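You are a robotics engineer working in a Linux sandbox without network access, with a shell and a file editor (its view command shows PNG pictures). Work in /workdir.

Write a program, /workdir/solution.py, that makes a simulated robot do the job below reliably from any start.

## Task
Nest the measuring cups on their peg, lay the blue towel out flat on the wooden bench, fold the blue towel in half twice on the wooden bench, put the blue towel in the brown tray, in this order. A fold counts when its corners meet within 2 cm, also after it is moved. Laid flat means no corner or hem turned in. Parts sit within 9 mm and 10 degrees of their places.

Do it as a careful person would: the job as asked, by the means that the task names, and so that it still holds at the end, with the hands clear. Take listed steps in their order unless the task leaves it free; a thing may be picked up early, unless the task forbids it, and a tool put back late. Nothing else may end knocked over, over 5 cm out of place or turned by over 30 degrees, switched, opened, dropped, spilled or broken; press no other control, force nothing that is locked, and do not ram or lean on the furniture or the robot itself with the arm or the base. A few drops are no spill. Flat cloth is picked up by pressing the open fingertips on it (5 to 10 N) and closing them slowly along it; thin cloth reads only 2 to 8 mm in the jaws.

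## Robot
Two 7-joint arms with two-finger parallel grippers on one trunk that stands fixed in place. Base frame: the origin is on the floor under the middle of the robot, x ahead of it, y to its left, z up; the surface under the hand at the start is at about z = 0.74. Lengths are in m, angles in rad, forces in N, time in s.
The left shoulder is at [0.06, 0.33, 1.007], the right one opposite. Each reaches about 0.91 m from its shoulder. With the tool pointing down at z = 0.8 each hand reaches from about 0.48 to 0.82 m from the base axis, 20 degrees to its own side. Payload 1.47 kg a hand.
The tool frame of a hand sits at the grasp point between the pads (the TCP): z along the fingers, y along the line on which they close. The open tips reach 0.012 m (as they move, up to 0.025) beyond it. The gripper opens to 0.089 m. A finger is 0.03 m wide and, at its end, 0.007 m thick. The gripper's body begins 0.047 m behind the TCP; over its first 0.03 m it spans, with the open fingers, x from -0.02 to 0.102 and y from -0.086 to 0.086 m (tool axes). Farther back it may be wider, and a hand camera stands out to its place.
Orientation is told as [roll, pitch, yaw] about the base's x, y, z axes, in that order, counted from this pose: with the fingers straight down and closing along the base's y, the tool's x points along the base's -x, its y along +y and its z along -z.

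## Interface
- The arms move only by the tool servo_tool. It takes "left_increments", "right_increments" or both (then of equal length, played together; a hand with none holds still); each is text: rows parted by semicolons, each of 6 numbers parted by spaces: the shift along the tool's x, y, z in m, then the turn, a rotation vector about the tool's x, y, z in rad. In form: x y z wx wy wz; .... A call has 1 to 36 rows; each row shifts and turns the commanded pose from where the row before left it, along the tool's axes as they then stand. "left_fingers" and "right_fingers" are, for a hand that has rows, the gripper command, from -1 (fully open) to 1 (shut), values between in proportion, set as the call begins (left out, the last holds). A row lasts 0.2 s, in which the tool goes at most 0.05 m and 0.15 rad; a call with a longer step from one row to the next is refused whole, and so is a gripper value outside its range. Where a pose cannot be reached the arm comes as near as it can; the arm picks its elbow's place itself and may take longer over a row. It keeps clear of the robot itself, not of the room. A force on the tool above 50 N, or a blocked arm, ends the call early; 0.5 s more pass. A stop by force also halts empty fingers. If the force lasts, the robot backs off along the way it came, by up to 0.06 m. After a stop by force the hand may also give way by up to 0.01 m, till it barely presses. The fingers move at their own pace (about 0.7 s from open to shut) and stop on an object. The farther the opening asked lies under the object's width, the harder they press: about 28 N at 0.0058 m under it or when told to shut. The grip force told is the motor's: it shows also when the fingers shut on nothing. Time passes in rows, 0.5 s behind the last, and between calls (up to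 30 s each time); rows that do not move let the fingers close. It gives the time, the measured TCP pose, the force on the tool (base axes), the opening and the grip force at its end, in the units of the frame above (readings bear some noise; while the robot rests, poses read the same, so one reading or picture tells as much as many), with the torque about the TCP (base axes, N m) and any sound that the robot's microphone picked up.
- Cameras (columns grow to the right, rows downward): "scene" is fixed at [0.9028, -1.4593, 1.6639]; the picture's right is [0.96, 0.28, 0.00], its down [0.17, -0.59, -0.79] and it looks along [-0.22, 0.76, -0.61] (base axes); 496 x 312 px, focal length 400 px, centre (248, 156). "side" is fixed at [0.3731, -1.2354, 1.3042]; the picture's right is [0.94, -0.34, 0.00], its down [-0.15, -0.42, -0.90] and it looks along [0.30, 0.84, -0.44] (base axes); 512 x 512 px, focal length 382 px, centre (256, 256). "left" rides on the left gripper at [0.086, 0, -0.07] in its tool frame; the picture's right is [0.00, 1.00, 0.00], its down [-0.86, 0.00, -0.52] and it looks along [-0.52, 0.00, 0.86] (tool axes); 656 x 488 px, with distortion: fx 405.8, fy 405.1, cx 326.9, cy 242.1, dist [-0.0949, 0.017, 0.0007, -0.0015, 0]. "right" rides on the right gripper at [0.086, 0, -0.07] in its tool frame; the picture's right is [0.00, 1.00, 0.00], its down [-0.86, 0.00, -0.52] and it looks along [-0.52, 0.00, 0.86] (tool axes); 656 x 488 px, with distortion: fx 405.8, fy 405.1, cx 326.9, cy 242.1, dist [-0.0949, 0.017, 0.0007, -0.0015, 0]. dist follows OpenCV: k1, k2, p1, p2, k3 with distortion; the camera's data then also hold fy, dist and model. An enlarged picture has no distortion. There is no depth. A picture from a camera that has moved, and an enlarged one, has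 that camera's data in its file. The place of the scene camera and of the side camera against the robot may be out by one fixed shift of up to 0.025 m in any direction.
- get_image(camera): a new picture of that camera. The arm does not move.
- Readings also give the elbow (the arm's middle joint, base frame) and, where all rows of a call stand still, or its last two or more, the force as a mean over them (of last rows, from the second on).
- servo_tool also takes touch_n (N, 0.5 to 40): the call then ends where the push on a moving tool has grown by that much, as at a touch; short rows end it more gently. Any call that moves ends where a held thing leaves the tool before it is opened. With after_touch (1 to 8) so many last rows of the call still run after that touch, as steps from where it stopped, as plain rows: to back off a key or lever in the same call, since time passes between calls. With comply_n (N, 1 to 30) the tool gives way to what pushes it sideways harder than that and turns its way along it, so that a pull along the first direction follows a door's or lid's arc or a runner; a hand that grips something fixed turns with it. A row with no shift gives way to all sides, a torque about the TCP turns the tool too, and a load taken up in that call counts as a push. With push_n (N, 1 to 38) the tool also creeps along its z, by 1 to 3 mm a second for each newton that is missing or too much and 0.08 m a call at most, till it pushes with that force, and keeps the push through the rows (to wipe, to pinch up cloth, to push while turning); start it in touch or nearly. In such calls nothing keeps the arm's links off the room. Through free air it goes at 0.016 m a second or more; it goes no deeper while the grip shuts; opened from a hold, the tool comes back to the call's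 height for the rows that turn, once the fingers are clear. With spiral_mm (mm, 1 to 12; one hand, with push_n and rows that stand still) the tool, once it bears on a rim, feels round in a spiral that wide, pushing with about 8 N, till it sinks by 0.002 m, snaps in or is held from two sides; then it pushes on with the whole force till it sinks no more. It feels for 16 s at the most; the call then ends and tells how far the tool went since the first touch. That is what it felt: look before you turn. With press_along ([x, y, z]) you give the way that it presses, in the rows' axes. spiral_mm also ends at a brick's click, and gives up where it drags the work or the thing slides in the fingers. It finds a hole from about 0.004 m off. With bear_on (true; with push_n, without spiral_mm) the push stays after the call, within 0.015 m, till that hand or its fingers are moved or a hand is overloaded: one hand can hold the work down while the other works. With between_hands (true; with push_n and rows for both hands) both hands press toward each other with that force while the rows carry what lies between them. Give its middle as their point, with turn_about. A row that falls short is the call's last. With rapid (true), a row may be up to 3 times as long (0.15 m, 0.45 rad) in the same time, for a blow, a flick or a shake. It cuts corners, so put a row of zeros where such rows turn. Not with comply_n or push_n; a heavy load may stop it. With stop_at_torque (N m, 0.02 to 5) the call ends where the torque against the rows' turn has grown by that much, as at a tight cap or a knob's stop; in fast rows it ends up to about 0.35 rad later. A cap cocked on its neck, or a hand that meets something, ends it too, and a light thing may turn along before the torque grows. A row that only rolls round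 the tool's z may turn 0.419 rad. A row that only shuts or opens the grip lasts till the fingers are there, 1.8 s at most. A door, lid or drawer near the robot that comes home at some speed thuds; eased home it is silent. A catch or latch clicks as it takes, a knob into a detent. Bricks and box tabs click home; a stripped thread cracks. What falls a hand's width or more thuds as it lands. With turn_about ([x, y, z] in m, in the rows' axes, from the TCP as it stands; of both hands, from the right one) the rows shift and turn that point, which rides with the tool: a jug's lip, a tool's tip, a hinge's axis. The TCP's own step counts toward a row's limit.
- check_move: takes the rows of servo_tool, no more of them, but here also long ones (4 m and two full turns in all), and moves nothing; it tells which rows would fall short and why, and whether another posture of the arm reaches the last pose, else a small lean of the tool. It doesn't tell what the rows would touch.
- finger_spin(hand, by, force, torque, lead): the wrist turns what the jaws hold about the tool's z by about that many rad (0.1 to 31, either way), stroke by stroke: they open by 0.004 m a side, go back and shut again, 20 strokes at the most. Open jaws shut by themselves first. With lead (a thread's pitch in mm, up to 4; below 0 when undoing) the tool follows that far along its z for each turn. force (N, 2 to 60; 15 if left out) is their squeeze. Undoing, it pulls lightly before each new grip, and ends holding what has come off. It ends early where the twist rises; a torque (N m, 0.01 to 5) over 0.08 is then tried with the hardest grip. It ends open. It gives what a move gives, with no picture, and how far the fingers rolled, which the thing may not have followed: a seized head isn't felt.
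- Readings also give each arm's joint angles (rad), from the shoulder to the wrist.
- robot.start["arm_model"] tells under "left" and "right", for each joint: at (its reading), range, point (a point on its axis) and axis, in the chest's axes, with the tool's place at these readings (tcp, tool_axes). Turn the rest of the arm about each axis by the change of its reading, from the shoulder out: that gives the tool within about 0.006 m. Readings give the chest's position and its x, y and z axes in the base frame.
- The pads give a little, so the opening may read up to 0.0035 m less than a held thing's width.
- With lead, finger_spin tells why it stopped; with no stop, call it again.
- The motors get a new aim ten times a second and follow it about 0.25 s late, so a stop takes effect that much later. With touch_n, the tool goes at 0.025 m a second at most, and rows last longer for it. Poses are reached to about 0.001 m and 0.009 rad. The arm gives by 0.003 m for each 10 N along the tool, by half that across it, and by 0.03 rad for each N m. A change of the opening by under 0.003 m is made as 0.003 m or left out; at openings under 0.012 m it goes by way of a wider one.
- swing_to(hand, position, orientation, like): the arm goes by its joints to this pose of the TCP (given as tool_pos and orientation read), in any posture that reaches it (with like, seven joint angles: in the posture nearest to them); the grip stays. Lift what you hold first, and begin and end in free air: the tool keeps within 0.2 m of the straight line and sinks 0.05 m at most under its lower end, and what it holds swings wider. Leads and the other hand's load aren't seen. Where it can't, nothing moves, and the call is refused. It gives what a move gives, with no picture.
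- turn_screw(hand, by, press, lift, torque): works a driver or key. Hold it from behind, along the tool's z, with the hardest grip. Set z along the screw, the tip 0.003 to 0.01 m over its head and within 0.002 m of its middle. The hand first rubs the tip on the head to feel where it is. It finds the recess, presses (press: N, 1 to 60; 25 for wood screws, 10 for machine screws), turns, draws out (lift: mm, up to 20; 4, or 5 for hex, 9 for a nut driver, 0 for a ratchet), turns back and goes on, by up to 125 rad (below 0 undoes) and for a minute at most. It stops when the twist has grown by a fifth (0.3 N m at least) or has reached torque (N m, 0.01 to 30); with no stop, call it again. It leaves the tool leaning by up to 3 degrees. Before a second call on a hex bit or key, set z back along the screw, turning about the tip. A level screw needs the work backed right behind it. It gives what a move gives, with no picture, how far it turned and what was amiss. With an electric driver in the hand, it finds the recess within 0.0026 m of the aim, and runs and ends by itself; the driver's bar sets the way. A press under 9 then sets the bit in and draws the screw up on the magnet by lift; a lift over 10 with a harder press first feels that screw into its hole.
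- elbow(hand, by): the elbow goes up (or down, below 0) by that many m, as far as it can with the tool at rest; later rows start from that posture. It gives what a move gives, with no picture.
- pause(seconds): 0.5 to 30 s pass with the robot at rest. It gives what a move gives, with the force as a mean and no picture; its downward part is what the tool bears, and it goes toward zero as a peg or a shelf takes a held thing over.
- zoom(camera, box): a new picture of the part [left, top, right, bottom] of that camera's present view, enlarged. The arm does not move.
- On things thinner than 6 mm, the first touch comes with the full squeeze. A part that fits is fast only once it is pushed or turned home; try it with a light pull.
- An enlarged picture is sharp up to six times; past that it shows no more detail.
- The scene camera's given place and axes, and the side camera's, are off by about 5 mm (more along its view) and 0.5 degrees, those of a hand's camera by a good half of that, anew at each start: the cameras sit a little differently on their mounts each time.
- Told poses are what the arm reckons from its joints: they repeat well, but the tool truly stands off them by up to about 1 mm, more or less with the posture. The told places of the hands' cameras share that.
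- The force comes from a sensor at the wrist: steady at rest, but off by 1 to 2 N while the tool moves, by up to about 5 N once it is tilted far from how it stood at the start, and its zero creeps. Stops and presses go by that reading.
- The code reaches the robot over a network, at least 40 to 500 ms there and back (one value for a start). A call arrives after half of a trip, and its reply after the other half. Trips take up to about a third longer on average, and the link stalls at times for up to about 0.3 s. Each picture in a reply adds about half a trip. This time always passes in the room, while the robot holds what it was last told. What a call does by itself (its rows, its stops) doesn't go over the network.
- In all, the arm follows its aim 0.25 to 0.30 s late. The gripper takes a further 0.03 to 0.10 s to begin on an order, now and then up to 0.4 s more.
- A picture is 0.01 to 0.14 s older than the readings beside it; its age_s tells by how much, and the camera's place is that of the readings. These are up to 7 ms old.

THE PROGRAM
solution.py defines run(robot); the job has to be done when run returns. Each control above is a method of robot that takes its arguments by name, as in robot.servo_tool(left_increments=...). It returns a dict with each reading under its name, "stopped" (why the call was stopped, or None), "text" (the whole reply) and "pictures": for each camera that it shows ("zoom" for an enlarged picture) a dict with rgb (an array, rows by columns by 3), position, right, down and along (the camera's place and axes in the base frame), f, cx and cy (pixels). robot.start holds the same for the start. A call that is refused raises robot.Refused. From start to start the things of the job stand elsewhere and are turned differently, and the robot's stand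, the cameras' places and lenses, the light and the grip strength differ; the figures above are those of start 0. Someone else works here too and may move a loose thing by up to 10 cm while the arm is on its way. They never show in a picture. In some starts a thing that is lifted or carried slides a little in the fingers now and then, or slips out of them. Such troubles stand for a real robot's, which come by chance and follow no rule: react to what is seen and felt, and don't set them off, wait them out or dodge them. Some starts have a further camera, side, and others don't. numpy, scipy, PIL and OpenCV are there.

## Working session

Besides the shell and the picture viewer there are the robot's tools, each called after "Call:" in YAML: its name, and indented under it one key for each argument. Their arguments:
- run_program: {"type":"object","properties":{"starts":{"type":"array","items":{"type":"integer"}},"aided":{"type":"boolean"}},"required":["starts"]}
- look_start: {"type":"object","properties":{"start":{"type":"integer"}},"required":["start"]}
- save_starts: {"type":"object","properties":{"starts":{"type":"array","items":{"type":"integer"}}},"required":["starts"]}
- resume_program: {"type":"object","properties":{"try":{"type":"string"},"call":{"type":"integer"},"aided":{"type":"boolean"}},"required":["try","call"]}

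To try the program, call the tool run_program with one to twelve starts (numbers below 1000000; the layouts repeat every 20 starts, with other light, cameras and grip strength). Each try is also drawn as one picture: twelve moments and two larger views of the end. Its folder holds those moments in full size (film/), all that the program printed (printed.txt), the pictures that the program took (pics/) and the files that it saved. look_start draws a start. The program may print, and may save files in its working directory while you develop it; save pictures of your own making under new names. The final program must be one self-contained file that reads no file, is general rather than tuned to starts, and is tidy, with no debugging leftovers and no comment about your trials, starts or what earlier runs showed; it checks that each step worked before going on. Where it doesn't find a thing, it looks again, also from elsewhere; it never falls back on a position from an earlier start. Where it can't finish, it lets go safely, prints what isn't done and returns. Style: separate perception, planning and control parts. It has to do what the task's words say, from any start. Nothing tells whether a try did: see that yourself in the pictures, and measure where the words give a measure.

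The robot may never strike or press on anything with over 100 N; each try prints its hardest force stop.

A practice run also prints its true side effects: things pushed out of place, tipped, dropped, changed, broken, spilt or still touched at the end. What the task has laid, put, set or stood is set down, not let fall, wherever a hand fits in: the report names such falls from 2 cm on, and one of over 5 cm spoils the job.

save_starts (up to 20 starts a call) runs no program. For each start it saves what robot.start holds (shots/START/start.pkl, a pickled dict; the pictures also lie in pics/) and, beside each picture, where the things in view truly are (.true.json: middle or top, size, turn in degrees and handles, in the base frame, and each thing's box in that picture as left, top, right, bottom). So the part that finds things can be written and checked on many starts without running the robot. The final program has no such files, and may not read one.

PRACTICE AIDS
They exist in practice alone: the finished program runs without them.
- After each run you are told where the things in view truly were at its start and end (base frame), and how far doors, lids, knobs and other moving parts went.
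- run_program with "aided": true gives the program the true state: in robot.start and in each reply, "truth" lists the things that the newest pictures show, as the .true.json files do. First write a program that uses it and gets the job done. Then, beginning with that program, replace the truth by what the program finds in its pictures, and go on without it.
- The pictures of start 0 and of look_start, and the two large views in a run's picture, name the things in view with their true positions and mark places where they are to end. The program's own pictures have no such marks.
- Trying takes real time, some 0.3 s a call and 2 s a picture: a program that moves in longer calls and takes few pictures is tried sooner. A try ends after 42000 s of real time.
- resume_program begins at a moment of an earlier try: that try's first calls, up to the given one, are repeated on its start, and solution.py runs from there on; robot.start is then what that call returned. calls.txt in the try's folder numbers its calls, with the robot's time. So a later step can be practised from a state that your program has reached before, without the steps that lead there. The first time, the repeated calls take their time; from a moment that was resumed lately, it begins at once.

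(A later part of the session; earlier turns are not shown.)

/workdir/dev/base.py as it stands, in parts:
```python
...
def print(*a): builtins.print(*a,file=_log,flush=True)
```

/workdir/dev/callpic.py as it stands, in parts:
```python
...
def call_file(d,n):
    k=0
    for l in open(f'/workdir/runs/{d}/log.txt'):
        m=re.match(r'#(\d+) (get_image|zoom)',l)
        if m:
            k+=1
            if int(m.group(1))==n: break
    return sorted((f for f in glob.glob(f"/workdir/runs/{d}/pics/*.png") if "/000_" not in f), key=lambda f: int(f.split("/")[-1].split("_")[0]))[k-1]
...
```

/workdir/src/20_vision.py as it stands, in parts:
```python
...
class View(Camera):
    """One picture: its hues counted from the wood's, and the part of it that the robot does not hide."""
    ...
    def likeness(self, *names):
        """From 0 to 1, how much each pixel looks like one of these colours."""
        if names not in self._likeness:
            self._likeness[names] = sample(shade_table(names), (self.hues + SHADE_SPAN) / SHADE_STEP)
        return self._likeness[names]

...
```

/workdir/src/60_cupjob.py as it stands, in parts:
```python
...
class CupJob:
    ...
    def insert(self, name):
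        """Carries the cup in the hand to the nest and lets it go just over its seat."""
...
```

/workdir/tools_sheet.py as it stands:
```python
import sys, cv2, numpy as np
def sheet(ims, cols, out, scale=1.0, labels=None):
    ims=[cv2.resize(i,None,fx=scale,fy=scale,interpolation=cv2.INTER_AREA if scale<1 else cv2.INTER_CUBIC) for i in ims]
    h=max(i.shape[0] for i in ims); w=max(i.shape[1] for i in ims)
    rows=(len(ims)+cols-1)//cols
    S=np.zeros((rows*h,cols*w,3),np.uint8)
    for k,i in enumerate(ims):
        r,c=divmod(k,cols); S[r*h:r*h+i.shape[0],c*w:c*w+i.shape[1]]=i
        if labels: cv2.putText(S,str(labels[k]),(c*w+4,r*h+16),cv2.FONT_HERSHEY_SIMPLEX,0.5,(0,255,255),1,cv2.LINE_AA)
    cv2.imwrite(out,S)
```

View /workdir/runs/046_start88/film.png

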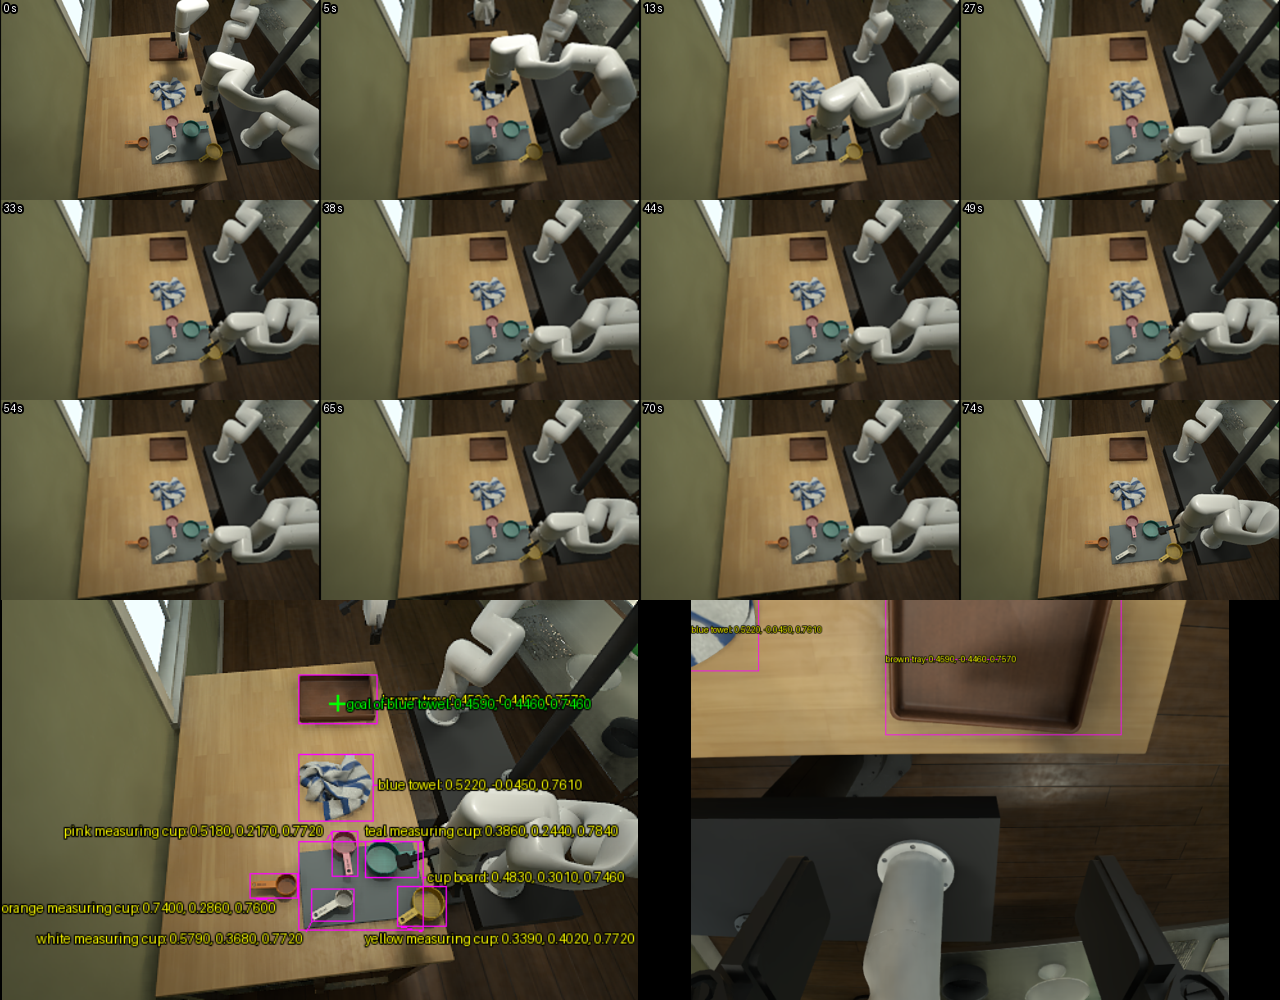

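```bash
cd /workdir; cat src/20_vision.py; ls runs/046_start88/pics | head -40
```

```text
# ----------------------------------------------------------------------------
# Perception: pictures and colours
# ----------------------------------------------------------------------------
# Each colour is a line in the plane of log(red / green) and log(blue / green), counted from the bench's wood.
SHADES = {
    "wood": [(-0.04, 0.12), (0.02, -0.14)],
    "grey": [(-0.30, 0.45), (-0.285, 0.41)],
    "white": [(-0.21, 0.36), (-0.12, 0.22)],
    "teal": [(-0.5, 0.39), (-2.0, 0.24)],
    "yellow": [(-0.04, -0.28), (0.16, -2.0)],
    "pink": [(0.0, 0.44), (1.2, 0.65)],
    "orange": [(0.2, 0.0), (0.3, -0.4), (0.9, -2.0)],
    "brown": [(0.0, 0.26), (0.1, 0.2), (0.16, 0.1)],
    "blue": [(-0.38, 0.62), (-0.8, 0.95)],
}
SHADE_STEP, SHADE_SPAN = 0.01, 2.0


@lru_cache(maxsize=None)
def shade_distances(name):
    """For every hue of the table, how far it lies from this colour's line."""
    steps = np.arange(-SHADE_SPAN, SHADE_SPAN, SHADE_STEP)
    hues, line = np.dstack(np.meshgrid(steps, steps)), np.array(SHADES[name])
    distances = []
    for a, b in zip(line[:-1], line[1:]):
        share = np.clip((hues - a) @ (b - a) / ((b - a) @ (b - a)), 0, 1)
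        distances.append(np.linalg.norm(hues - a - share[..., None] * (b - a), axis=-1))
    return np.min(distances, 0).astype(np.float32)


@lru_cache(maxsize=None)
def shade_table(names):
    """For every hue of the table, from 0 to 1, how much nearer it is to one of these colours than to the rest."""
    own = np.min([shade_distances(name) for name in names], 0)
    rest = np.min([shade_distances(name) for name in SHADES if name not in names], 0)
    return np.clip(0.5 + 1.0 * (rest - own) / (rest + own + 0.01), 0, 1)


def sample(image, pixels):
    """The image's values at a table of pixels."""
    return cv2.remap(image, pixels.astype(np.float32), None, cv2.INTER_LINEAR, borderMode=cv2.BORDER_REPLICATE)


class Camera:
    """A lens at a pose, whose axes are the picture's right, its down and the way it looks."""

    def __init__(self, picture, pose):
        self.pose = pose
        self.focal = np.array([picture["f"], picture.get("fy", picture["f"])])
        self.centre = np.array([picture["cx"], picture["cy"]]) - 0.5
        self.dist = np.array(picture.get("dist", np.zeros(5)), float)
        self.size = np.array(picture["rgb"].shape[1::-1])

    def _distort(self, ideal):
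        k1, k2, p1, p2, k3 = self.dist
        x, y = ideal[..., 0], ideal[..., 1]
        r2 = np.minimum(x * x + y * y, 2.0)
        gain = 1 + r2 * (k1 + r2 * (k2 + r2 * k3))
        return np.stack([x * gain + 2 * p1 * x * y + p2 * (r2 + 2 * x * x),
                         y * gain + 2 * p2 * x * y + p1 * (r2 + 2 * y * y)], -1)

    def flatten(self, points):
        """Points as an ideal camera of focal length 1 would see them."""
        local = (np.asarray(points) - self.pose.place) @ self.pose.axes
        return local[..., :2] / np.maximum(local[..., 2:], 5e-3)

    def project(self, points):
        return self._distort(self.flatten(points)) * self.focal + self.centre

    def rays(self, pixels):
        seen = (np.asarray(pixels, float) - self.centre) / self.focal
        ideal = seen.copy()
        for _ in range(6):
            ideal += seen - self._distort(ideal)
        return np.concatenate([ideal, np.ones_like(ideal[..., :1])], -1) @ self.pose.axes.T

    def on_plane(self, pixels, z):
        rays = self.rays(pixels)
        return self.pose.place + rays * ((z - self.pose.place[2]) / np.minimum(rays[..., 2:], -1e-3))

    def paint(self, parts):
        """The mask of the pixels that these convex bodies cover."""
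        mask = np.zeros(self.size[::-1], np.uint8)
        for part in parts:
            corners = np.clip(self.project(part), -5000, 5000).round().astype(np.int32)
            cv2.fillConvexPoly(mask, cv2.convexHull(corners), 1)
        return mask


def told_pose(picture):
    return Pose(picture["position"], np.array([picture["right"], picture["down"], picture["along"]]).T)


class View(Camera):
    """One picture: its hues counted from the wood's, and the part of it that the robot does not hide."""

    def __init__(self, picture, mount=Pose(), wood=None, hiding=()):
        self.told = told_pose(picture)
        super().__init__(picture, self.told * mount)
        self.rgb = cv2.GaussianBlur(picture["rgb"].astype(np.float32), (0, 0), 0.8)
        logs = np.log(self.rgb + 4)
        self.hues = logs[..., ::2] - logs[..., 1:2]
        self.free = np.ones(self.size[::-1], np.uint8)
        self.hide(hiding)
        self.wood = self._commonest_warm_hue() if wood is None else wood
        self.hues -= self.wood
        self._likeness = {}

    def hide(self, parts):
        self.free &= 1 - cv2.dilate(self.paint(parts), np.ones((7, 7), np.uint8))

    def _commonest_warm_hue(self):
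        lit = self.rgb[..., 1] > 0.5 * np.percentile(self.rgb[..., 1], 90)
        hues = self.hues[lit & (self.free > 0) & (self.hues[..., 0] - self.hues[..., 1] > 0.25)][::5]
        if not len(hues):
            return np.array([0.19, -0.43], np.float32)
        wood = np.median(hues, 0)
        for spread in (0.25, 0.15, 0.1):
            gaps = np.linalg.norm(hues - wood, axis=1)
            wood = np.median(hues[gaps <= max(spread, gaps.min())], 0)
        return wood

    def take_as_wood(self, points):
        """Counts the hues from those at these bare points of the bench."""
        self.hues -= np.median(sample(self.hues, self.project(points)[None])[0], 0)
        self._likeness = {}

    def likeness(self, *names):
        """From 0 to 1, how much each pixel looks like one of these colours."""
        if names not in self._likeness:
            self._likeness[names] = sample(shade_table(names), (self.hues + SHADE_SPAN) / SHADE_STEP)
        return self._likeness[names]

    def shows(self, pixels):
        inside = np.all((pixels >= 2) & (pixels < self.size - 3), axis=-1)
        index = np.clip(pixels, 0, self.size - 1).astype(int)
        return inside & (self.free[index[..., 1], index[..., 0]] > 0)


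# ----------------------------------------------------------------------------
# Perception: fitting a shape to the edges in pictures
# ----------------------------------------------------------------------------
def profiles(image, pixels, normals, reach, step):
    """The image's values along short lines through the pixels, and the offsets at which they are taken."""
    offsets = np.arange(-round(reach / step), round(reach / step) + 1) * step
    return sample(image, pixels[:, None] + offsets[:, None] * normals[:, None]), offsets


def peaks(strength, offsets):
    """Where each row of strength is greatest, between the samples, and how great it is there."""
    rows = np.arange(len(strength))
    best = np.clip(strength.argmax(1), 1, len(offsets) - 2)
    before, at, after = (strength[rows, best + k] for k in (-1, 0, 1))
    part = np.clip(0.5 * (before - after) / np.minimum(before - 2 * at + after, -1e-9), -1, 1)
    return offsets[best] + part * (offsets[1] - offsets[0]), at


def normals_of(camera, points, tangents):
    along = camera.project(points + 1e-4 * tangents) - camera.project(points)
    return np.c_[along[:, 1], -along[:, 0]] / np.maximum(np.linalg.norm(along, axis=1, keepdims=True), 1e-12)


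class Sighting:
    """Points of a thing, in its own frame, and the edges at which a camera sees them."""

    def __init__(self, camera, points, pixels, normals, weights):
        self.camera, self.points, self.pixels, self.normals, self.weights = camera, points, pixels, normals, weights

    def misses(self, pose):
        return ((self.camera.project(pose.apply(self.points)) - self.pixels) * self.normals).sum(1)


def least_misses(misses, weights, tolerance, values, slack):
    """The values, kept within slack of zero, that make the misses least; misses far past the tolerance count little."""
    for _ in range(3):
        miss = misses(values)
        slopes = np.array([misses(values + step) - miss for step in 1e-6 * np.eye(len(values))]).T / 1e-6
        pull = weights / (tolerance ** 2 + miss ** 2)
        values = values - np.linalg.solve((slopes.T * pull) @ slopes + np.diag(slack ** -2.0),
                                          slopes.T @ (pull * miss) + values / slack ** 2)
    return values


def adjust(pose, sightings, tolerance, anchor, slack):
    """Moves a pose so that its points fall on the edges seen, while it keeps within slack of the anchor."""
    def misses(values):
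        moved = anchor.moved(values[:3], values[3:])
        return np.concatenate([sighting.misses(moved) for sighting in sightings])

    values = least_misses(misses, np.concatenate([sighting.weights for sighting in sightings]), tolerance,
                          pose.offset_from(anchor), slack)
    return anchor.moved(values[:3], values[3:])


def finger_edges():
    """Points and tangents of the straight outlines of the open fingers; the finger lies to the tangent's left."""
    pad = FULL_OPENING / 2
    lines = [((0.0128, pad + 0.0035, 0.0132), (0.0128, pad + 0.008, 0.0132), 4),
             ((-0.011, pad, 0.0113), (0.011, pad, 0.0113), 12),
             ((-0.0149, pad, -0.019), (-0.0149, pad, 0.007), 14),
             ((0.0128, pad + 0.0089, 0.011), (0.0128, pad + 0.0089, -0.003), 8),
             ((0.0128, pad + 0.01, -0.009), (0.0128, pad + 0.01, -0.025), 8)]
    points = np.concatenate([np.linspace(start, end, count) for start, end, count in lines])
    tangents = np.concatenate([np.tile(unit(np.subtract(end, start)), (count, 1)) for start, end, count in lines])
    return np.r_[points, points * [1, -1, 1]], np.r_[tangents, tangents * [-1, 1, -1]]


class Mount:
    """How a hand's camera sits off its told pose, found from things of known shape in its pictures."""

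    SLACK = np.array([0.003, 0.003, 0.005, 0.003, 0.003, 0.003])

    def __init__(self, pictures, tools):
        """The pictures show the wide open fingers; tools are the hand's poses as they were taken."""
        grey = np.mean([picture["rgb"].mean(2) for picture in pictures], 0).astype(np.float32)
        grey, self.camera = cv2.GaussianBlur(grey, (0, 0), 0.8), Camera(pictures[0], Pose())
        points, tangents = finger_edges()
        points = np.mean([(told_pose(picture).inverse() * tool).apply(points) for picture, tool in zip(pictures, tools)], 0)
        self.error = Pose()
        for reach in (30, 22, 12, 6, 3, 2):
            pixels = self.camera.project(self.error.apply(points))
            normals = normals_of(self.camera, self.error.apply(points), tangents @ CAMERA.axes)
            values, offsets = profiles(grey, pixels, normals, reach, 0.5)
            offset, rise = peaks(np.gradient(values, axis=1), offsets)
            weights = 0.25 * np.clip(rise / 8, 0, 1) ** 2 * (pixels[:, 1] < self.camera.size[1] - 4)
            self.fingers = Sighting(self.camera, points, pixels + offset[:, None] * normals, normals, weights)
            self.error = adjust(self.error, [self.fingers], max(0.8, reach / 6), Pose(), self.SLACK)

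    @property
    def pose(self):
        return self.error.inverse()

    def refine(self, things, tolerance):
        """Fits the mount along with the poses of things, each given as (pose, anchor, slack, sightings)."""
        def poses(values):
            return [anchor.moved(part[:3], part[3:]) for anchor, part in zip(anchors, values.reshape(-1, 6))]

        def misses(values):
            error, *moved = poses(values)
            return np.concatenate([self.fingers.misses(error)] + [
                sighting.misses(sighting.camera.pose * error * sighting.camera.told.inverse() * pose)
                for pose, thing in zip(moved, things) for sighting in thing[3]])

        unknowns = [(self.error, Pose(), self.SLACK)] + [thing[:3] for thing in things]
        anchors = [anchor for _, anchor, _ in unknowns]
        weights = [self.fingers.weights] + [0.25 * sighting.weights for thing in things for sighting in thing[3]]
        self.error, *moved = poses(least_misses(
            misses, np.concatenate(weights), tolerance,
            np.concatenate([pose.offset_from(anchor) for pose, anchor, _ in unknowns]),
            np.concatenate([slack for _, _, slack in unknowns])))
        return moved
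000_left.json
000_left.png
000_right.json
000_right.png
000_scene.json
000_scene.png
000_side.json
000_side.png
001_left.json
001_left.png
002_right.json
002_right.png
004_left.json
004_left.png
005_right.json
005_right.png
008_left.json
008_left.png
009_right.json
009_right.png
012_left.json
012_left.png
013_right.json
013_right.png
017_left.json
017_left.png
021_left.json
021_left.png
024_left.json
024_left.png
028_left.json
028_left.png
032_left.json
032_left.png
036_left.json
036_left.png
040_left.json
040_left.png
043_left.json
043_left.png
```

```bash
cd /workdir; cat src/30_cups.py; cat dev/callpic.py
```

```text
# ----------------------------------------------------------------------------
# Perception: cups. A cup's own frame lies in the middle of its mouth, x along the handle, z up.
# ----------------------------------------------------------------------------
CUP_RADIUS = {"teal": 0.0519, "yellow": 0.0449, "pink": 0.0381, "orange": 0.0314, "white": 0.0257}
PEG_CUP, *INNER_CUPS = CUP_RADIUS
CUP_HEIGHT = 0.040
HANDLE_END, HANDLE_HALF, HANDLE_TOP, HANDLE_UNDER = 0.1035, 0.0099, -0.0004, -0.004
HOLE_X, HOLE_RADIUS = 0.092, 0.006
PEG_RADIUS, PEG_HEIGHT = 0.004, 0.024
BOARD_THICK = 0.012
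SEEN = 0.55  # the share of its outline from which a cup counts as seen
# How far a fit may stray from its first guess: along x, y, z (m) and about them (rad).
FREE = np.array([0.03, 0.03, 0.03, 0.3, 0.3, 0.3])
UPRIGHT = np.array([0.03, 0.03, 0.03, 0.002, 0.002, 0.3])
NEAR = np.array([0.01, 0.01, 0.004, 0.03, 0.05, 0.1])
IN_GRIP = np.array([0.0025, 0.0015, 0.0015, 0.015, 0.03, 0.015])


@lru_cache(maxsize=None)
def cup_parts(name, nested=False):
    """The convex parts of a cup, each as its corner points: body, handle and, on the biggest, the peg.

    Of a nested cup only what shows is given: the body and peg of the biggest, the rim and handle of the others.
    """
    wall = [(0.0005, 0.0), (0.0, -0.0005), (0.001, -0.036), (0.0022, -0.0388), (0.005, -CUP_HEIGHT)]
    if nested and name != PEG_CUP:
        wall = wall[:2] + [(0.0002, -0.008)]
    body = np.concatenate([circle(CUP_RADIUS[name] - inset, z) for inset, z in wall])
    handle = box((CUP_RADIUS[name] - 0.002, HANDLE_END), (-HANDLE_HALF, HANDLE_HALF), (HANDLE_TOP, HANDLE_UNDER))
    if name != PEG_CUP:
        return [body, handle]
    peg = [(PEG_RADIUS, 0.008 * nested), (PEG_RADIUS, PEG_HEIGHT - 0.0043), (0.0012, PEG_HEIGHT)]
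    return [body] + [handle] * (not nested) + [np.concatenate([circle(radius, z, HOLE_X, 12) for radius, z in peg])]


def hull_of(camera, pose, part):
    """The corners of a convex part that make its outline in a camera, in order, and where the camera sees them."""
    flat = camera.flatten(pose.apply(part)) * camera.focal[0]
    order = cv2.convexHull(flat.astype(np.float32), returnPoints=False)[:, 0]
    return part[np.r_[order, order[0]]], flat[np.r_[order, order[0]]]


def depth_within(flat, ring):
    """How many pixels deep each point lies in a convex ring."""
    sides = np.diff(ring, axis=0)
    outward = np.c_[sides[:, 1], -sides[:, 0]] / np.maximum(np.linalg.norm(sides, axis=1, keepdims=True), 1e-9)
    return ((ring[:-1] * outward).sum(1) - flat @ outward.T).min(1)


def outline(camera, pose, parts, holes=(), spacing=4.0):
    """Points and tangents, in the thing's frame, along its outline as a camera sees it.

    The holes are the two mouths of one bore; what shows through both is not part of the thing.
    """
    hulls = [hull_of(camera, pose, part) for part in list(parts) + list(holes)]
    all_points, all_tangents = [], []
    for index, (corners, ring) in enumerate(hulls):
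        way = np.r_[0, np.cumsum(np.linalg.norm(np.diff(ring, axis=0), axis=1))]
        stops = np.linspace(0, way[-1], int(np.clip(way[-1] / spacing, 12, 160)), endpoint=False)
        side = np.searchsorted(way, stops, side="right") - 1
        tangents = corners[side + 1] - corners[side]
        points = corners[side] + tangents * ((stops - way[side]) / (way[side + 1] - way[side]))[:, None]
        flat = camera.flatten(pose.apply(points)) * camera.focal[0]
        is_hole = index >= len(parts)
        keep = np.ones(len(points), bool)
        for other, (_, other_ring) in enumerate(hulls):
            if other >= len(parts) and is_hole and other != index:
                keep &= depth_within(flat, other_ring) > 0
            elif other < len(parts) and other != index and not (is_hole and other == 1):
                keep &= depth_within(flat, other_ring) < -2
        tangents /= np.linalg.norm(tangents, axis=1, keepdims=True)
        all_points.append(points[keep])
        all_tangents.append(-tangents[keep] if is_hole else tangents[keep])
    return np.concatenate(all_points), np.concatenate(all_tangents)


def colour_edges(view, name, pixels, normals, reach):
    """Along each normal: the offset at which a colour ends, and from 0 to 1 how clearly it does."""
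    values, offsets = profiles(view.likeness(name), pixels, normals, reach + 3, 1.0)
    sums = np.cumsum(values, axis=1)
    fall = (2 * sums[:, 3:-3] - sums[:, :-6] - sums[:, 6:]) / 3
    offsets = offsets[3:-3] + 0.5
    offset, clarity = peaks(fall * (1 - 0.3 * (offsets / reach) ** 2), offsets)
    return offset, np.clip(clarity, 0, 1)


def sharp_edges(view, pixels, normals, reach):
    """Along each normal: the offset at which the picture changes fastest, and from 0 to 1 how clear that is."""
    values, offsets = profiles(view.rgb, pixels, normals, reach + 0.5, 0.5)
    change = np.linalg.norm(np.gradient(values, axis=1), axis=2)
    offset, steepest = peaks(change, offsets)
    return offset, np.clip(steepest / 4, 0, 1) * (np.abs(offset) < reach)


class Cup:
    """A cup found in pictures: its pose, and the share of its outline that the pictures bear out."""

    def __init__(self, name, pose, share=0.0):
        self.name, self.pose, self.share = name, pose, share

    @property
    def tilt(self):
        return float(np.arccos(np.clip(self.pose.axes[2, 2], -1, 1)))

    def parts(self):
        return [self.pose.apply(part) for part in cup_parts(self.name)]


def sight_cup(view, name, pose, reach, sharp, nested=False):
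    with_hole = sharp and name != PEG_CUP and not nested
    holes = [circle(HOLE_RADIUS, z, HOLE_X, 24) for z in (HANDLE_TOP, HANDLE_UNDER)] * with_hole
    points, tangents = outline(view, pose, cup_parts(name, nested), holes)
    pixels = view.project(pose.apply(points))
    framed = np.clip(pixels, 2, view.size - 4)
    shown = view.shows(framed) & (np.abs(pixels - framed).max(1) <= max(reach - 5, 0))
    points, tangents, pixels = points[shown], tangents[shown], pixels[shown]
    if not len(points):
        return Sighting(view, points, pixels, pixels, np.zeros(0))
    normals = normals_of(view, pose.apply(points), tangents @ pose.axes.T)
    offset, weights = colour_edges(view, name, pixels, normals, max(reach, 3))
    if sharp:
        offset, clarity = sharp_edges(view, pixels, normals, reach)
        weights = clarity * np.clip(0.2 * (not nested) + 2 * weights, 0, 1)
    return Sighting(view, points, pixels + offset[:, None] * normals, normals, weights)


def borne_out(name, pose, views, nested=False):
    """The share of a cup's outline at this pose that the views show where it should be."""
    sightings = [sight_cup(view, name, pose, 5, False, nested) for view in views]
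    agree = np.concatenate([(sighting.weights > 0.3) & (np.abs(sighting.misses(pose)) < 2.5) for sighting in sightings])
    return agree.sum() / max(len(agree), 40)


def fit_cup(name, pose, views, reaches=(12, 8, 5, 3), slack=FREE, sharp=True, nested=False):
    """Fits a cup's pose to its outline in the views, first by its colour and then by the sharp edges."""
    anchor = pose
    for reach, by_sharp in [(reach, False) for reach in reaches] + [(2, True), (1.5, True)] * sharp:
        sightings = [sight_cup(view, name, pose, reach, by_sharp, nested) for view in views]
        pose = adjust(pose, sightings, 0.4 if by_sharp else reach / 3, anchor, slack)
    return Cup(name, pose, borne_out(name, pose, views, nested))


def fit_held_cup(name, pose, view):
    """Fits a cup that was gripped at this pose and may have slid or swung between the fingertips since."""
    def slid(values):
        return grip * Pose(values[:3], turn(values[3:])) * grip.inverse() * pose

    grip, values = view.tool * Pose([0, 0, 0.018]), np.zeros(6)
    for reach, sharp in [(reach, False) for reach in (40, 25, 15, 8, 4)] + [(2, True), (1.5, True)]:
        sighting = sight_cup(view, name, slid(values), reach, sharp)
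        values = least_misses(lambda tried: sighting.misses(slid(tried)), sighting.weights, 0.4 if sharp else reach / 3,
                              values, IN_GRIP)
    return Cup(name, slid(values), borne_out(name, slid(values), [view]))


def levelled(pose):
    return Pose(pose.place, turn([0, 0, heading(pose.axes[:, 0])]))


def fit_peg_cup(pose, view, inner):
    """Fits the biggest cup, which stands level with the inner cups in it, near where it was seen before."""
    view.hide([cup.pose.apply(cup_parts(cup.name, True)[0]) for cup in inner])
    return fit_cup(PEG_CUP, levelled(pose), [view], slack=UPRIGHT, nested=bool(inner))


def peg_shows(view, peg_cup):
    """Whether the peg's tip is in plain sight, with no handle lying on it."""
    tip = peg_cup.pose.apply(circle(0.0015, PEG_HEIGHT - 0.003, HOLE_X, 8))
    return sample(view.likeness(PEG_CUP), view.project(tip)[None]).mean() > 0.5


def refine_mount(mount, views, cups):
    """Corrects a camera's mount until the cups agree in all its views."""
    poses = [cup.pose for cup in cups]
    holds = [(levelled(cup.pose), UPRIGHT) if cup.tilt < 0.16 else (cup.pose, FREE) for cup in cups]
    for reach, sharp in ((8, False), (4, False), (2, True), (1.5, True), (1.5, True)):
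        poses = mount.refine([(pose, *hold, [sight_cup(view, cup.name, pose, reach, sharp) for view in views])
                              for cup, pose, hold in zip(cups, poses, holds)], 0.5 if sharp else reach / 3)
        for view in views:
            view.pose = view.told * mount.pose


def cup_spots(view, name):
    """Where on the bench a patch of a cup's colour is about as wide as its body."""
    mask = cv2.morphologyEx(((view.likeness(name) > 0.5) & (view.free > 0)).astype(np.uint8), cv2.MORPH_CLOSE,
                            np.ones((5, 5), np.uint8))
    depth = cv2.distanceTransform(cv2.copyMakeBorder(mask, 1, 1, 1, 1, cv2.BORDER_CONSTANT), cv2.DIST_L2, 5)[1:-1, 1:-1]
    count, labels, stats, _ = cv2.connectedComponentsWithStats((depth > 4).astype(np.uint8))
    spots = []
    for label in 1 + np.argsort(-stats[1:, cv2.CC_STAT_AREA])[:12]:
        patch = depth * (labels == label)
        spot = view.on_plane(np.argwhere(patch > 0.85 * patch.max()).mean(0)[::-1], BENCH_Z + 0.03)
        width = patch.max() * ((spot - view.pose.place) @ view.pose.axes[:, 2]) / view.focal[0]
        if 0.45 < width / CUP_RADIUS[name] < 1.4 and 0.15 < spot[0] < 1.0 and abs(spot[1]) < 0.8:
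            spots.append(spot)
    return spots


def cup_guesses(name, spot, views):
    """The likeliest poses of a cup about a spot, for each way in which it can rest, the best first."""
    lying = np.arcsin((CUP_RADIUS[name] - HANDLE_HALF) / HANDLE_END)
    rests = [np.eye(3), turn([0, 0.3, 0]), turn([np.pi, 0, 0]),
             turn([0, lying, 0]) @ turn([np.pi / 2, 0, 0]), turn([0, lying, 0]) @ turn([-np.pi / 2, 0, 0])]
    handle = np.linspace((CUP_RADIUS[name] + 0.012, 0, 0), (HANDLE_END - 0.003, 0, 0), 12)
    guesses = []
    for index, rest in enumerate(rests):
        poses = [Pose(spot, turn([0, 0, yaw]) @ rest) * Pose([0, 0, CUP_HEIGHT / 2]) for yaw in np.arange(0, 6.28, 0.07)]
        lines = np.array([pose.apply(handle) for pose in poses])
        beside = np.array([np.cross(pose.axes[:, 0], UP) for pose in poses])[:, None] * 0.022
        scores = np.zeros(len(poses))
        for view in views:
            for shift, weight in ((0, 1.0), (beside, -0.5), (-beside, -0.5)):
                pixels = view.project(lines + shift)
                scores += weight * (sample(view.likeness(name), pixels) * view.shows(pixels)).mean(1)
        scores = np.convolve(np.r_[scores[-1], scores, scores[0]], [0.3, 0.4, 0.3], "valid")
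        guesses.append((scores.max() * (1.0 if index < 2 else 0.8), poses[int(scores.argmax())]))
    return sorted(guesses, key=lambda guess: -guess[0])


def find_cup(name, views):
    """The cup of this colour as the views show it, or None."""
    spots = []
    for spot in (spot for view in views for spot in cup_spots(view, name)):
        near = [group for group in spots if np.linalg.norm(group[0] - spot) < 0.03]
        near[0].append(spot) if near else spots.append([spot])
    guesses = [guess for group in spots for guess in cup_guesses(name, np.mean(group, 0), views)]
    best, best_worth = None, 0.55
    for _, pose in sorted(guesses, key=lambda guess: -guess[0])[:8]:
        cup = fit_cup(name, pose, views, sharp=False)
        lowest = min(part[:, 2].min() for part in cup.parts())
        worth = cup.share - 0.1 * (cup.tilt > 2.0)
        if -0.016 < lowest - BENCH_Z < 0.05 and worth > best_worth:
            best, best_worth = cup, worth
        if best_worth > 0.9:
            break
    if best and best.tilt > 0.16:
        upright = Pose(at_height(best.pose.place, BENCH_Z + CUP_HEIGHT + 0.006), best.pose.axes)
        level = fit_cup(name, levelled(upright), views, slack=UPRIGHT, sharp=False)
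        best = level if level.share > best_worth else best
    return best
# usage: callpic.py cols scale l:t:r:b run_start:call ...  (the picture that a logged get_image call took)
import sys,glob,re,cv2
sys.path.insert(0,'/workdir'); from tools_sheet import sheet
def call_file(d,n):
    k=0
    for l in open(f'/workdir/runs/{d}/log.txt'):
        m=re.match(r'#(\d+) (get_image|zoom)',l)
        if m:
            k+=1
            if int(m.group(1))==n: break
    return sorted((f for f in glob.glob(f"/workdir/runs/{d}/pics/*.png") if "/000_" not in f), key=lambda f: int(f.split("/")[-1].split("_")[0]))[k-1]
if __name__=='__main__':
    l,t,r,b=map(int,sys.argv[3].split(':')); ims=[]
    for a in sys.argv[4:]:
        d,n=a.split(':'); ims.append(cv2.imread(call_file(d.replace('s','_start'),int(n)))[t:b,l:r])
    sheet(ims,int(sys.argv[1]),'/workdir/tmp/a.png',float(sys.argv[2]),sys.argv[4:])
```

```bash
cd /workdir; cat > tmp/y88.py <<'E'
import sys,glob,json
for f in sorted(glob.glob('/workdir/src/[0-4]*')): exec(open(f).read())
sys.path.insert(0,'/workdir/dev'); from callpic import call_file
def load(f):
    d=json.load(open(f[:-4]+'.json')); d['rgb']=cv2.imread(f)[:,:,::-1].copy(); return d
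pics=[load(call_file('046_start88',n)) for n in (1,4,7,10)]
W=[View(p).wood for p in pics]; print(W); wood=np.median(W,0)
ims=[]
for n in (7,14,17):
    p=load(call_file('046_start88',n)); v=View(p,wood=wood); print(n,View(p).wood)
    ims.append(np.vstack([p['rgb'][:,:,::-1],np.dstack([v.likeness('yellow')*255]*3).astype(np.uint8)]))
cv2.imwrite('/workdir/tmp/a.png',cv2.resize(np.hstack(ims),None,fx=0.8,fy=0.8,interpolation=cv2.INTER_AREA))
E
python3 tmp/y88.py; for k in "refit yellow" "pregrasp yellow" "held yellow" "pregrasp pink" "pregrasp orange" "pregrasp white" "refit teal" "refit orange" "refit pink" "refit white" "held pink" "held orange" "held white"; do echo -n "$k: "; grep -h "^  $k" runs/0[2-4]*_start*/log.txt | grep -oE 'share [0-9.]+' | awk '{print $2}' | sort -n | awk '{a[NR]=$1} END{printf "n=%d ",NR; for(i=1;i<=22&&i<=NR;i++) printf "%s ",a[i]; print "median",a[int(NR/2)]}'; done
```

```text
[array([ 0.18132162, -0.4439988 ], dtype=float32), array([ 0.20223618, -0.47172213], dtype=float32), array([ 0.17000055, -0.41167116], dtype=float32), array([ 0.1826458 , -0.42920876], dtype=float32)]
7 [ 0.17000055 -0.41167116]
14 [ 0.16459131 -0.41203594]
17 [ 0.1704688  -0.45206356]
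refit yellow: n=145 0.01 0.04 0.05 0.06 0.14 0.15 0.29 0.67 0.67 0.67 0.68 0.69 0.70 0.70 0.70 0.70 0.71 0.71 0.71 0.71 0.72 0.72 median 0.80
pregrasp yellow: n=121 0.04 0.47 0.50 0.51 0.53 0.54 0.54 0.60 0.63 0.63 0.65 0.67 0.68 0.69 0.71 0.71 0.71 0.72 0.73 0.73 0.73 0.74 median 0.91
held yellow: n=321 0.64 0.64 0.69 0.71 0.72 0.73 0.73 0.73 0.74 0.74 0.75 0.75 0.75 0.75 0.75 0.75 0.75 0.76 0.76 0.76 0.77 0.78 median 0.98
pregrasp pink: n=113 0.01 0.93 0.95 0.95 0.96 0.96 0.97 0.97 0.98 0.98 0.98 0.98 0.99 0.99 0.99 0.99 0.99 0.99 0.99 0.99 0.99 0.99 median 1.00
pregrasp orange: n=117 0.85 0.85 0.86 0.89 0.89 0.90 0.90 0.90 0.91 0.92 0.92 0.93 0.93 0.93 0.93 0.94 0.94 0.94 0.94 0.94 0.95 0.95 median 0.99
pregrasp white: n=128 0.27 0.67 0.71 0.76 0.78 0.79 0.79 0.80 0.80 0.80 0.81 0.81 0.81 0.81 0.81 0.81 0.81 0.81 0.82 0.82 0.82 0.82 median 0.95
refit teal: n=438 0.49 0.49 0.55 0.57 0.58 0.58 0.58 0.59 0.59 0.59 0.60 0.60 0.62 0.62 0.62 0.62 0.62 0.62 0.63 0.63 0.63 0.63 median 0.82
refit orange: n=124 0.00 0.00 0.09 0.29 0.38 0.48 0.68 0.73 0.78 0.79 0.82 0.83 0.84 0.84 0.85 0.87 0.87 0.87 0.87 0.87 0.88 0.88 median 0.95
refit pink: n=119 0.00 0.00 0.03 0.06 0.10 0.79 0.85 0.86 0.86 0.87 0.87 0.87 0.88 0.89 0.89 0.89 0.89 0.89 0.89 0.90 0.90 0.91 median 0.96
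refit white: n=149 0.04 0.05 0.07 0.08 0.12 0.12 0.12 0.14 0.16 0.18 0.25 0.26 0.29 0.46 0.52 0.53 0.58 0.74 0.74 0.77 0.77 0.80 median 0.91
held pink: n=318 0.81 0.83 0.84 0.84 0.85 0.85 0.86 0.87 0.87 0.88 0.88 0.88 0.88 0.88 0.89 0.89 0.89 0.90 0.90 0.90 0.90 0.90 median 0.97
held orange: n=344 0.03 0.33 0.36 0.40 0.42 0.43 0.43 0.45 0.48 0.50 0.51 0.52 0.70 0.70 0.70 0.70 0.72 0.72 0.72 0.72 0.72 0.72 median 0.99
held white: n=341 0.47 0.47 0.52 0.54 0.56 0.57 0.60 0.62 0.63 0.63 0.63 0.64 0.64 0.67 0.67 0.67 0.68 0.68 0.68 0.69 0.69 0.69 median 0.87
```

View /workdir/tmp/a.png

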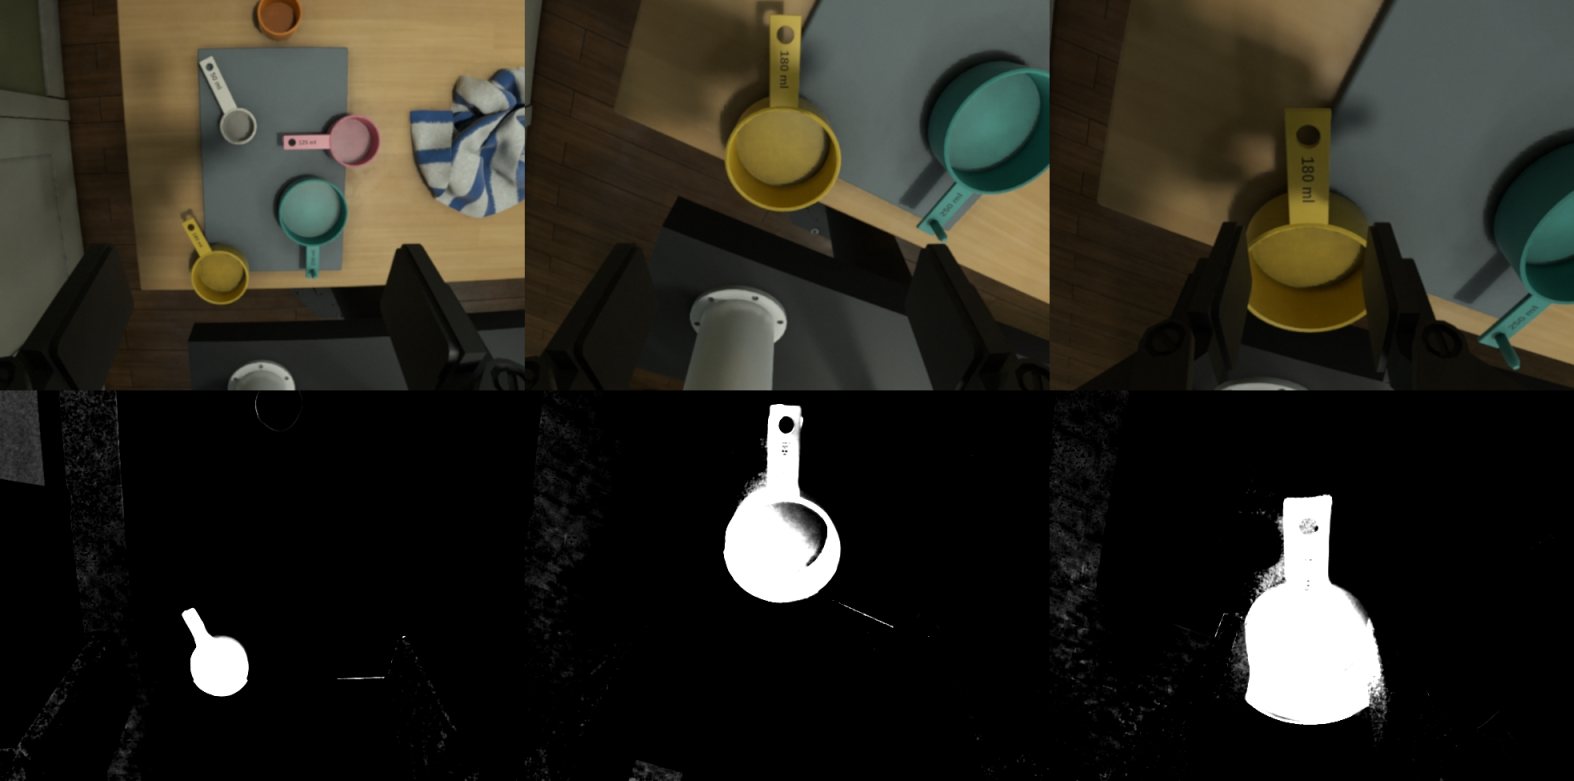

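```bash
cd /workdir; grep -E "^  (refit|pregrasp|held) " runs/0[2-4]*_start*/log.txt | awk '{for(i=1;i<=NF;i++) if($i=="share" && $(i+1)<0.63 && $(i+1)>0.2) print}' | sed -e 's#runs/##' -e 's#/log.txt##' -e 's/change \[[^]]*\]//' | cut -c1-170; cat dev/offline.py | head -60; grep -n "def report" -A12 dev/dbg.py
```

```text
032_start15:  refit orange share 0.48 at [666.114 319.088 788.713] tilt 24.5 yaw 17.8 | err [ 0.3 -2.8  1.2] yaw -7.2 truetilt 23
032_start15:  refit white share 0.58 at [484.967 441.951 765.235] tilt 25.1 yaw 70.7 | err [ 2.  -9.  -4.6] yaw -1.3 truetilt 31
032_start15:  pregrasp white share 0.27 at [488.807 444.243 773.083] tilt 23.1 yaw 77.2 | err [ 0.7 -4.3  2.8] yaw 5.2 truetilt 31
032_start15:  refit white share 0.52 at [484.585 442.403 764.636] tilt 25.5 yaw 70.1 | err [ 2.2 -9.1 -6. ] yaw -1.9 truetilt 31
032_start15:  held white  share 0.54 at [484.111 171.75  925.501] tilt 1.9 yaw -166.3 | err [-0.3  1.3  0.8] yaw -0.3 truetilt 2
032_start2:  refit yellow share 0.29 at [362.13  302.136 774.286] tilt 24.2 yaw 82.7 | err [-14.1 -11.7 -12.1] yaw 14.7 truetilt 0
032_start5:  held white  share 0.52 at [286.853 338.12  925.346] tilt 0.0 yaw -119.2 | err [-0.2  0.1  0.5] yaw -0.2 truetilt 0
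034_start10:  refit white share 0.53 at [422.22  296.795 773.188] tilt 17.0 yaw 84.1 | err [  1.7 -10.9  -0.9] yaw -3.9 truetilt 31
034_start8:  refit teal share 0.59 at [409.69  243.541 792.431] tilt 0.0 yaw 179.4 | err [-1.1 -0.2  0.4] yaw -0.6 truetilt 0
035_start0:  refit white share 0.29 at [683.665 208.97  817.728] tilt 27.3 yaw -15.4 | err [-31.    8.8  22. ] yaw 0.6 truetilt 31
035_start1:  held white  share 0.62 at [460.879 119.705 925.783] tilt 1.2 yaw 177.2 | err [-1.1 -1.8 -0. ] yaw 0.2 truetilt 1
035_start12:  refit teal share 0.57 at [379.138 239.248 791.777] tilt 0.1 yaw 179.9 | err [ 0.3  0.3 -0.2] yaw -0.1 truetilt 0
035_start14:  refit teal share 0.62 at [369.508 311.894 792.342] tilt 0.0 yaw -162.1 | err [ 2.  -1.   0.4] yaw -0.1 truetilt 0
035_start2:  refit white share 0.25 at [535.622 314.651 803.091] tilt 18.9 yaw 35.5 | err [32.4 24.5 24.1] yaw 1.5 truetilt 0
035_start5:  held white  share 0.57 at [514.94  400.859 866.037] tilt 1.2 yaw 21.0 | err [-0.5 -1.5 -0.6] yaw 0.0 truetilt 0
038_start23:  held white  share 0.47 at [583.338 320.818 866.405] tilt 0.0 yaw -69.8 | err [-0.5 -0.6  0. ] yaw 0.2 truetilt 1
038_start23:  held white  share 0.47 at [324.131 250.551 897.547] tilt 0.0 yaw -105.2 | err [-0.1  0.2  0.3] yaw -0.2 truetilt 0
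038_start24:  held white  share 0.56 at [272.052 338.771 925.805] tilt 0.0 yaw -118.5 | err [-0.8  0.6  0.1] yaw 0.5 truetilt 1
038_start28:  pregrasp yellow share 0.60 at [311.113 390.601 792.449] tilt 0.4 yaw 25.4 | err [-1.3  1.1  0.5] yaw 0.4 truetilt 0
038_start29:  refit teal share 0.62 at [337.55  214.824 793.546] tilt 0.0 yaw -162.5 | err [ 0.9 -0.9  1.5] yaw -0.5 truetilt 0
038_start29:  refit teal share 0.59 at [337.932 217.11  792.433] tilt 0.0 yaw -162.3 | err [1.3 1.3 0.5] yaw -0.3 truetilt 0
038_start29:  refit teal share 0.59 at [341.46  212.493 797.336] tilt 0.0 yaw -162.4 | err [ 4.9 -3.3  5.4] yaw -0.4 truetilt 0
039_start43:  refit teal share 0.62 at [413.952 160.771 791.907] tilt 0.0 yaw -105.2 | err [ 0.2  0.9 -0.1] yaw -0.2 truetilt 0
039_start47:  refit teal share 0.62 at [373.34  187.056 791.246] tilt 0.1 yaw -177.4 | err [-1.4 -0.1 -0.7] yaw 0.6 truetilt 0
039_start49:  refit white share 0.46 at [526.171 380.376 794.926] tilt 86.2 yaw 176.1 | err [-184.4  242.9   21.9] yaw -137.9 truetilt 88
041_start62:  refit orange share 0.38 at [533.887 228.089 774.578] tilt 14.3 yaw -71.1 | err [ -6.3  26.2 -10.1] yaw 0.9 truetilt 0
042_start68:  refit teal share 0.58 at [410.241 244.226 792.079] tilt 0.0 yaw 179.4 | err [-0.6  0.5  0.1] yaw 0.4 truetilt 0
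044_start80:  held white  share 0.60 at [591.097 287.599 869.528] tilt 1.3 yaw 11.5 | err [-1.2  0.   2.7] yaw 0.5 truetilt 1
044_start81:  refit teal share 0.60 at [402.652 243.462 792.902] tilt 0.0 yaw 177.1 | err [ 0.9 -1.2  0.9] yaw 0.1 truetilt 0
044_start81:  refit teal share 0.60 at [402.409 243.616 793.192] tilt 0.1 yaw 177.4 | err [ 0.6 -1.2  1.2] yaw 0.4 truetilt 0
044_start86:  refit teal share 0.49 at [361.388 221.936 793.566] tilt 0.0 yaw 169.8 | err [1.  0.5 1.6] yaw -0.2 truetilt 0
044_start86:  refit teal share 0.62 at [360.751 221.648 792.718] tilt 0.0 yaw 169.9 | err [0.3 0.2 0.7] yaw -0.1 truetilt 0
046_start88:  pregrasp yellow share 0.51 at [311.696 390.631 792.414] tilt 0.6 yaw 25.3 | err [-0.7  1.   0.4] yaw 0.3 truetilt 0
046_start88:  pregrasp yellow share 0.47 at [311.835 390.843 792.51 ] tilt 0.5 yaw 25.4 | err [-0.6  1.2  0.5] yaw 0.4 truetilt 0
046_start88:  pregrasp yellow share 0.54 at [311.829 390.435 792.463] tilt 0.5 yaw 25.4 | err [-0.6  0.9  0.5] yaw 0.4 truetilt 0
046_start88:  pregrasp yellow share 0.53 at [311.903 390.746 792.495] tilt 0.6 yaw 25.4 | err [-0.5  1.1  0.5] yaw 0.4 truetilt 0
046_start88:  pregrasp yellow share 0.54 at [311.771 390.802 792.538] tilt 0.5 yaw 25.4 | err [-0.7  1.2  0.5] yaw 0.4 truetilt 0
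046_start88:  pregrasp yellow share 0.50 at [311.926 390.633 792.629] tilt 0.5 yaw 25.4 | err [-0.5  1.1  0.7] yaw 0.4 truetilt 0
046_start89:  refit white share 0.26 at [597.932 169.796 831.939] tilt 9.4 yaw -75.3 | err [ -6.3 -14.2  43.9] yaw -14.3 truetilt 0
046_start97:  held orange  share 0.36 at [573.628 215.22  862.738] tilt 15.6 yaw 30.7 | err [-3.3  4.2 -3.4] yaw 1.7 truetilt 0
046_start97:  held orange  share 0.48 at [414.063 352.431 880.408] tilt 8.2 yaw -177.9 | err [-0.4 -2.4 -3.4] yaw 3.1 truetilt 21
046_start97:  refit teal share 0.58 at [385.205 231.351 792.491] tilt 0.1 yaw -177.5 | err [-0.6  0.2  0.5] yaw 0.5 truetilt 0
046_start97:  held orange  share 0.43 at [383.644 230.516 845.45 ] tilt 4.5 yaw -178.5 | err [ 0.2 -4.3 -2.7] yaw 3.5 truetilt 24
046_start97:  held orange  share 0.42 at [382.05  231.615 887.292] tilt 2.6 yaw -177.8 | err [-1.7 -5.8 -2.3] yaw 4.2 truetilt 24
046_start97:  held orange  share 0.51 at [413.02  351.512 889.083] tilt 2.9 yaw -178.0 | err [-0.9 -6.  -1.2] yaw 4.0 truetilt 24
046_start97:  refit teal share 0.49 at [383.183 232.138 792.53 ] tilt 0.0 yaw -177.0 | err [-0.6  0.8  0.5] yaw 0.0 truetilt 0
046_start97:  held orange  share 0.52 at [ 546.721  449.147 1101.291] tilt 30.3 yaw -166.5 | err [ 1.3 -6.  -1.1] yaw -7.5 truetilt 29
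046_start97:  held orange  share 0.50 at [412.918 351.428 889.649] tilt 2.1 yaw -178.1 | err [-1.7 -6.9 -2.3] yaw 4.9 truetilt 27
046_start97:  refit teal share 0.55 at [383.028 232.413 792.665] tilt 0.0 yaw -177.0 | err [-0.7  1.   0.7] yaw 0.0 truetilt 0
046_start97:  held orange  share 0.43 at [ 545.337  450.783 1098.483] tilt 30.6 yaw -165.7 | err [ 2.2 -7.4 -3.1] yaw -8.7 truetilt 32
046_start97:  held orange  share 0.45 at [411.63  350.766 888.203] tilt 3.1 yaw -178.2 | err [-1.3 -8.  -3.1] yaw 6.8 truetilt 31
046_start97:  refit teal share 0.58 at [383.316 232.144 792.388] tilt 0.1 yaw -177.0 | err [-0.5  0.8  0.4] yaw 0.0 truetilt 0
046_start97:  held orange  share 0.33 at [381.004 232.269 848.536] tilt 2.8 yaw -177.2 | err [-0.8 -7.5 -2.9] yaw 6.8 truetilt 30
046_start97:  held orange  share 0.40 at [379.717 232.592 893.182] tilt 1.3 yaw -176.4 | err [-1.9 -8.7 -2.4] yaw 6.6 truetilt 32
046_start97:  refit orange share 0.29 at [385.452 232.389 832.047] tilt 15.3 yaw -179.3 | err [-215.2  112.7   50.6] yaw -111.3 truetilt 15
046_start97:  refit teal share 0.62 at [382.556 233.803 792.5  ] tilt 0.1 yaw -177.3 | err [0.8 0.6 0.5] yaw -0.3 truetilt 0
import sys; sys.path.insert(0,"/workdir")
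from tools_sheet import sheet
import json, glob, pickle
np.set_printoptions(precision=3, suppress=True, linewidth=200)
def load_pic(f):
    d=json.load(open(f[:-4]+'.json')); d['rgb']=cv2.imread(f)[:,:,::-1].copy(); return d
def ortho(v,x0=0.2,x1=0.9,y0=-0.5,y1=0.25,res=0.001,z=0.741):
    X,Y=np.meshgrid(np.arange(x0,x1,res),np.arange(y0,y1,res),indexing='ij')
    uv=v.project(np.stack([X,Y,np.full_like(X,z)],-1)).astype(np.float32)
    return cv2.remap(v.rgb,uv[...,0],uv[...,1],cv2.INTER_CUBIC)
39:def report(r, cup):
40-    t = r.thing(cup.name + ' measuring') if r.truth else None
41-    out = 'share %.2f at %s tilt %.1f yaw %.1f' % (cup.share, cup.pose.place * 1000, np.degrees(cup.tilt), np.degrees(heading(cup.pose.axes[:, 0])))
42-    if t:
43-        mid = cup.pose.apply([(HANDLE_END - CUP_RADIUS[cup.name]) / 2, 0, (-CUP_HEIGHT + PEG_HEIGHT * (cup.name == 'teal')) / 2])
44-        out += ' | err %s yaw %.1f truetilt %s' % (np.round((mid - t['centre']) * 1000, 1), np.degrees(wrap(heading(cup.pose.axes[:, 0]) - np.radians(t['yaw'] - 90))), t.get('tilt'))
45-    return out
```

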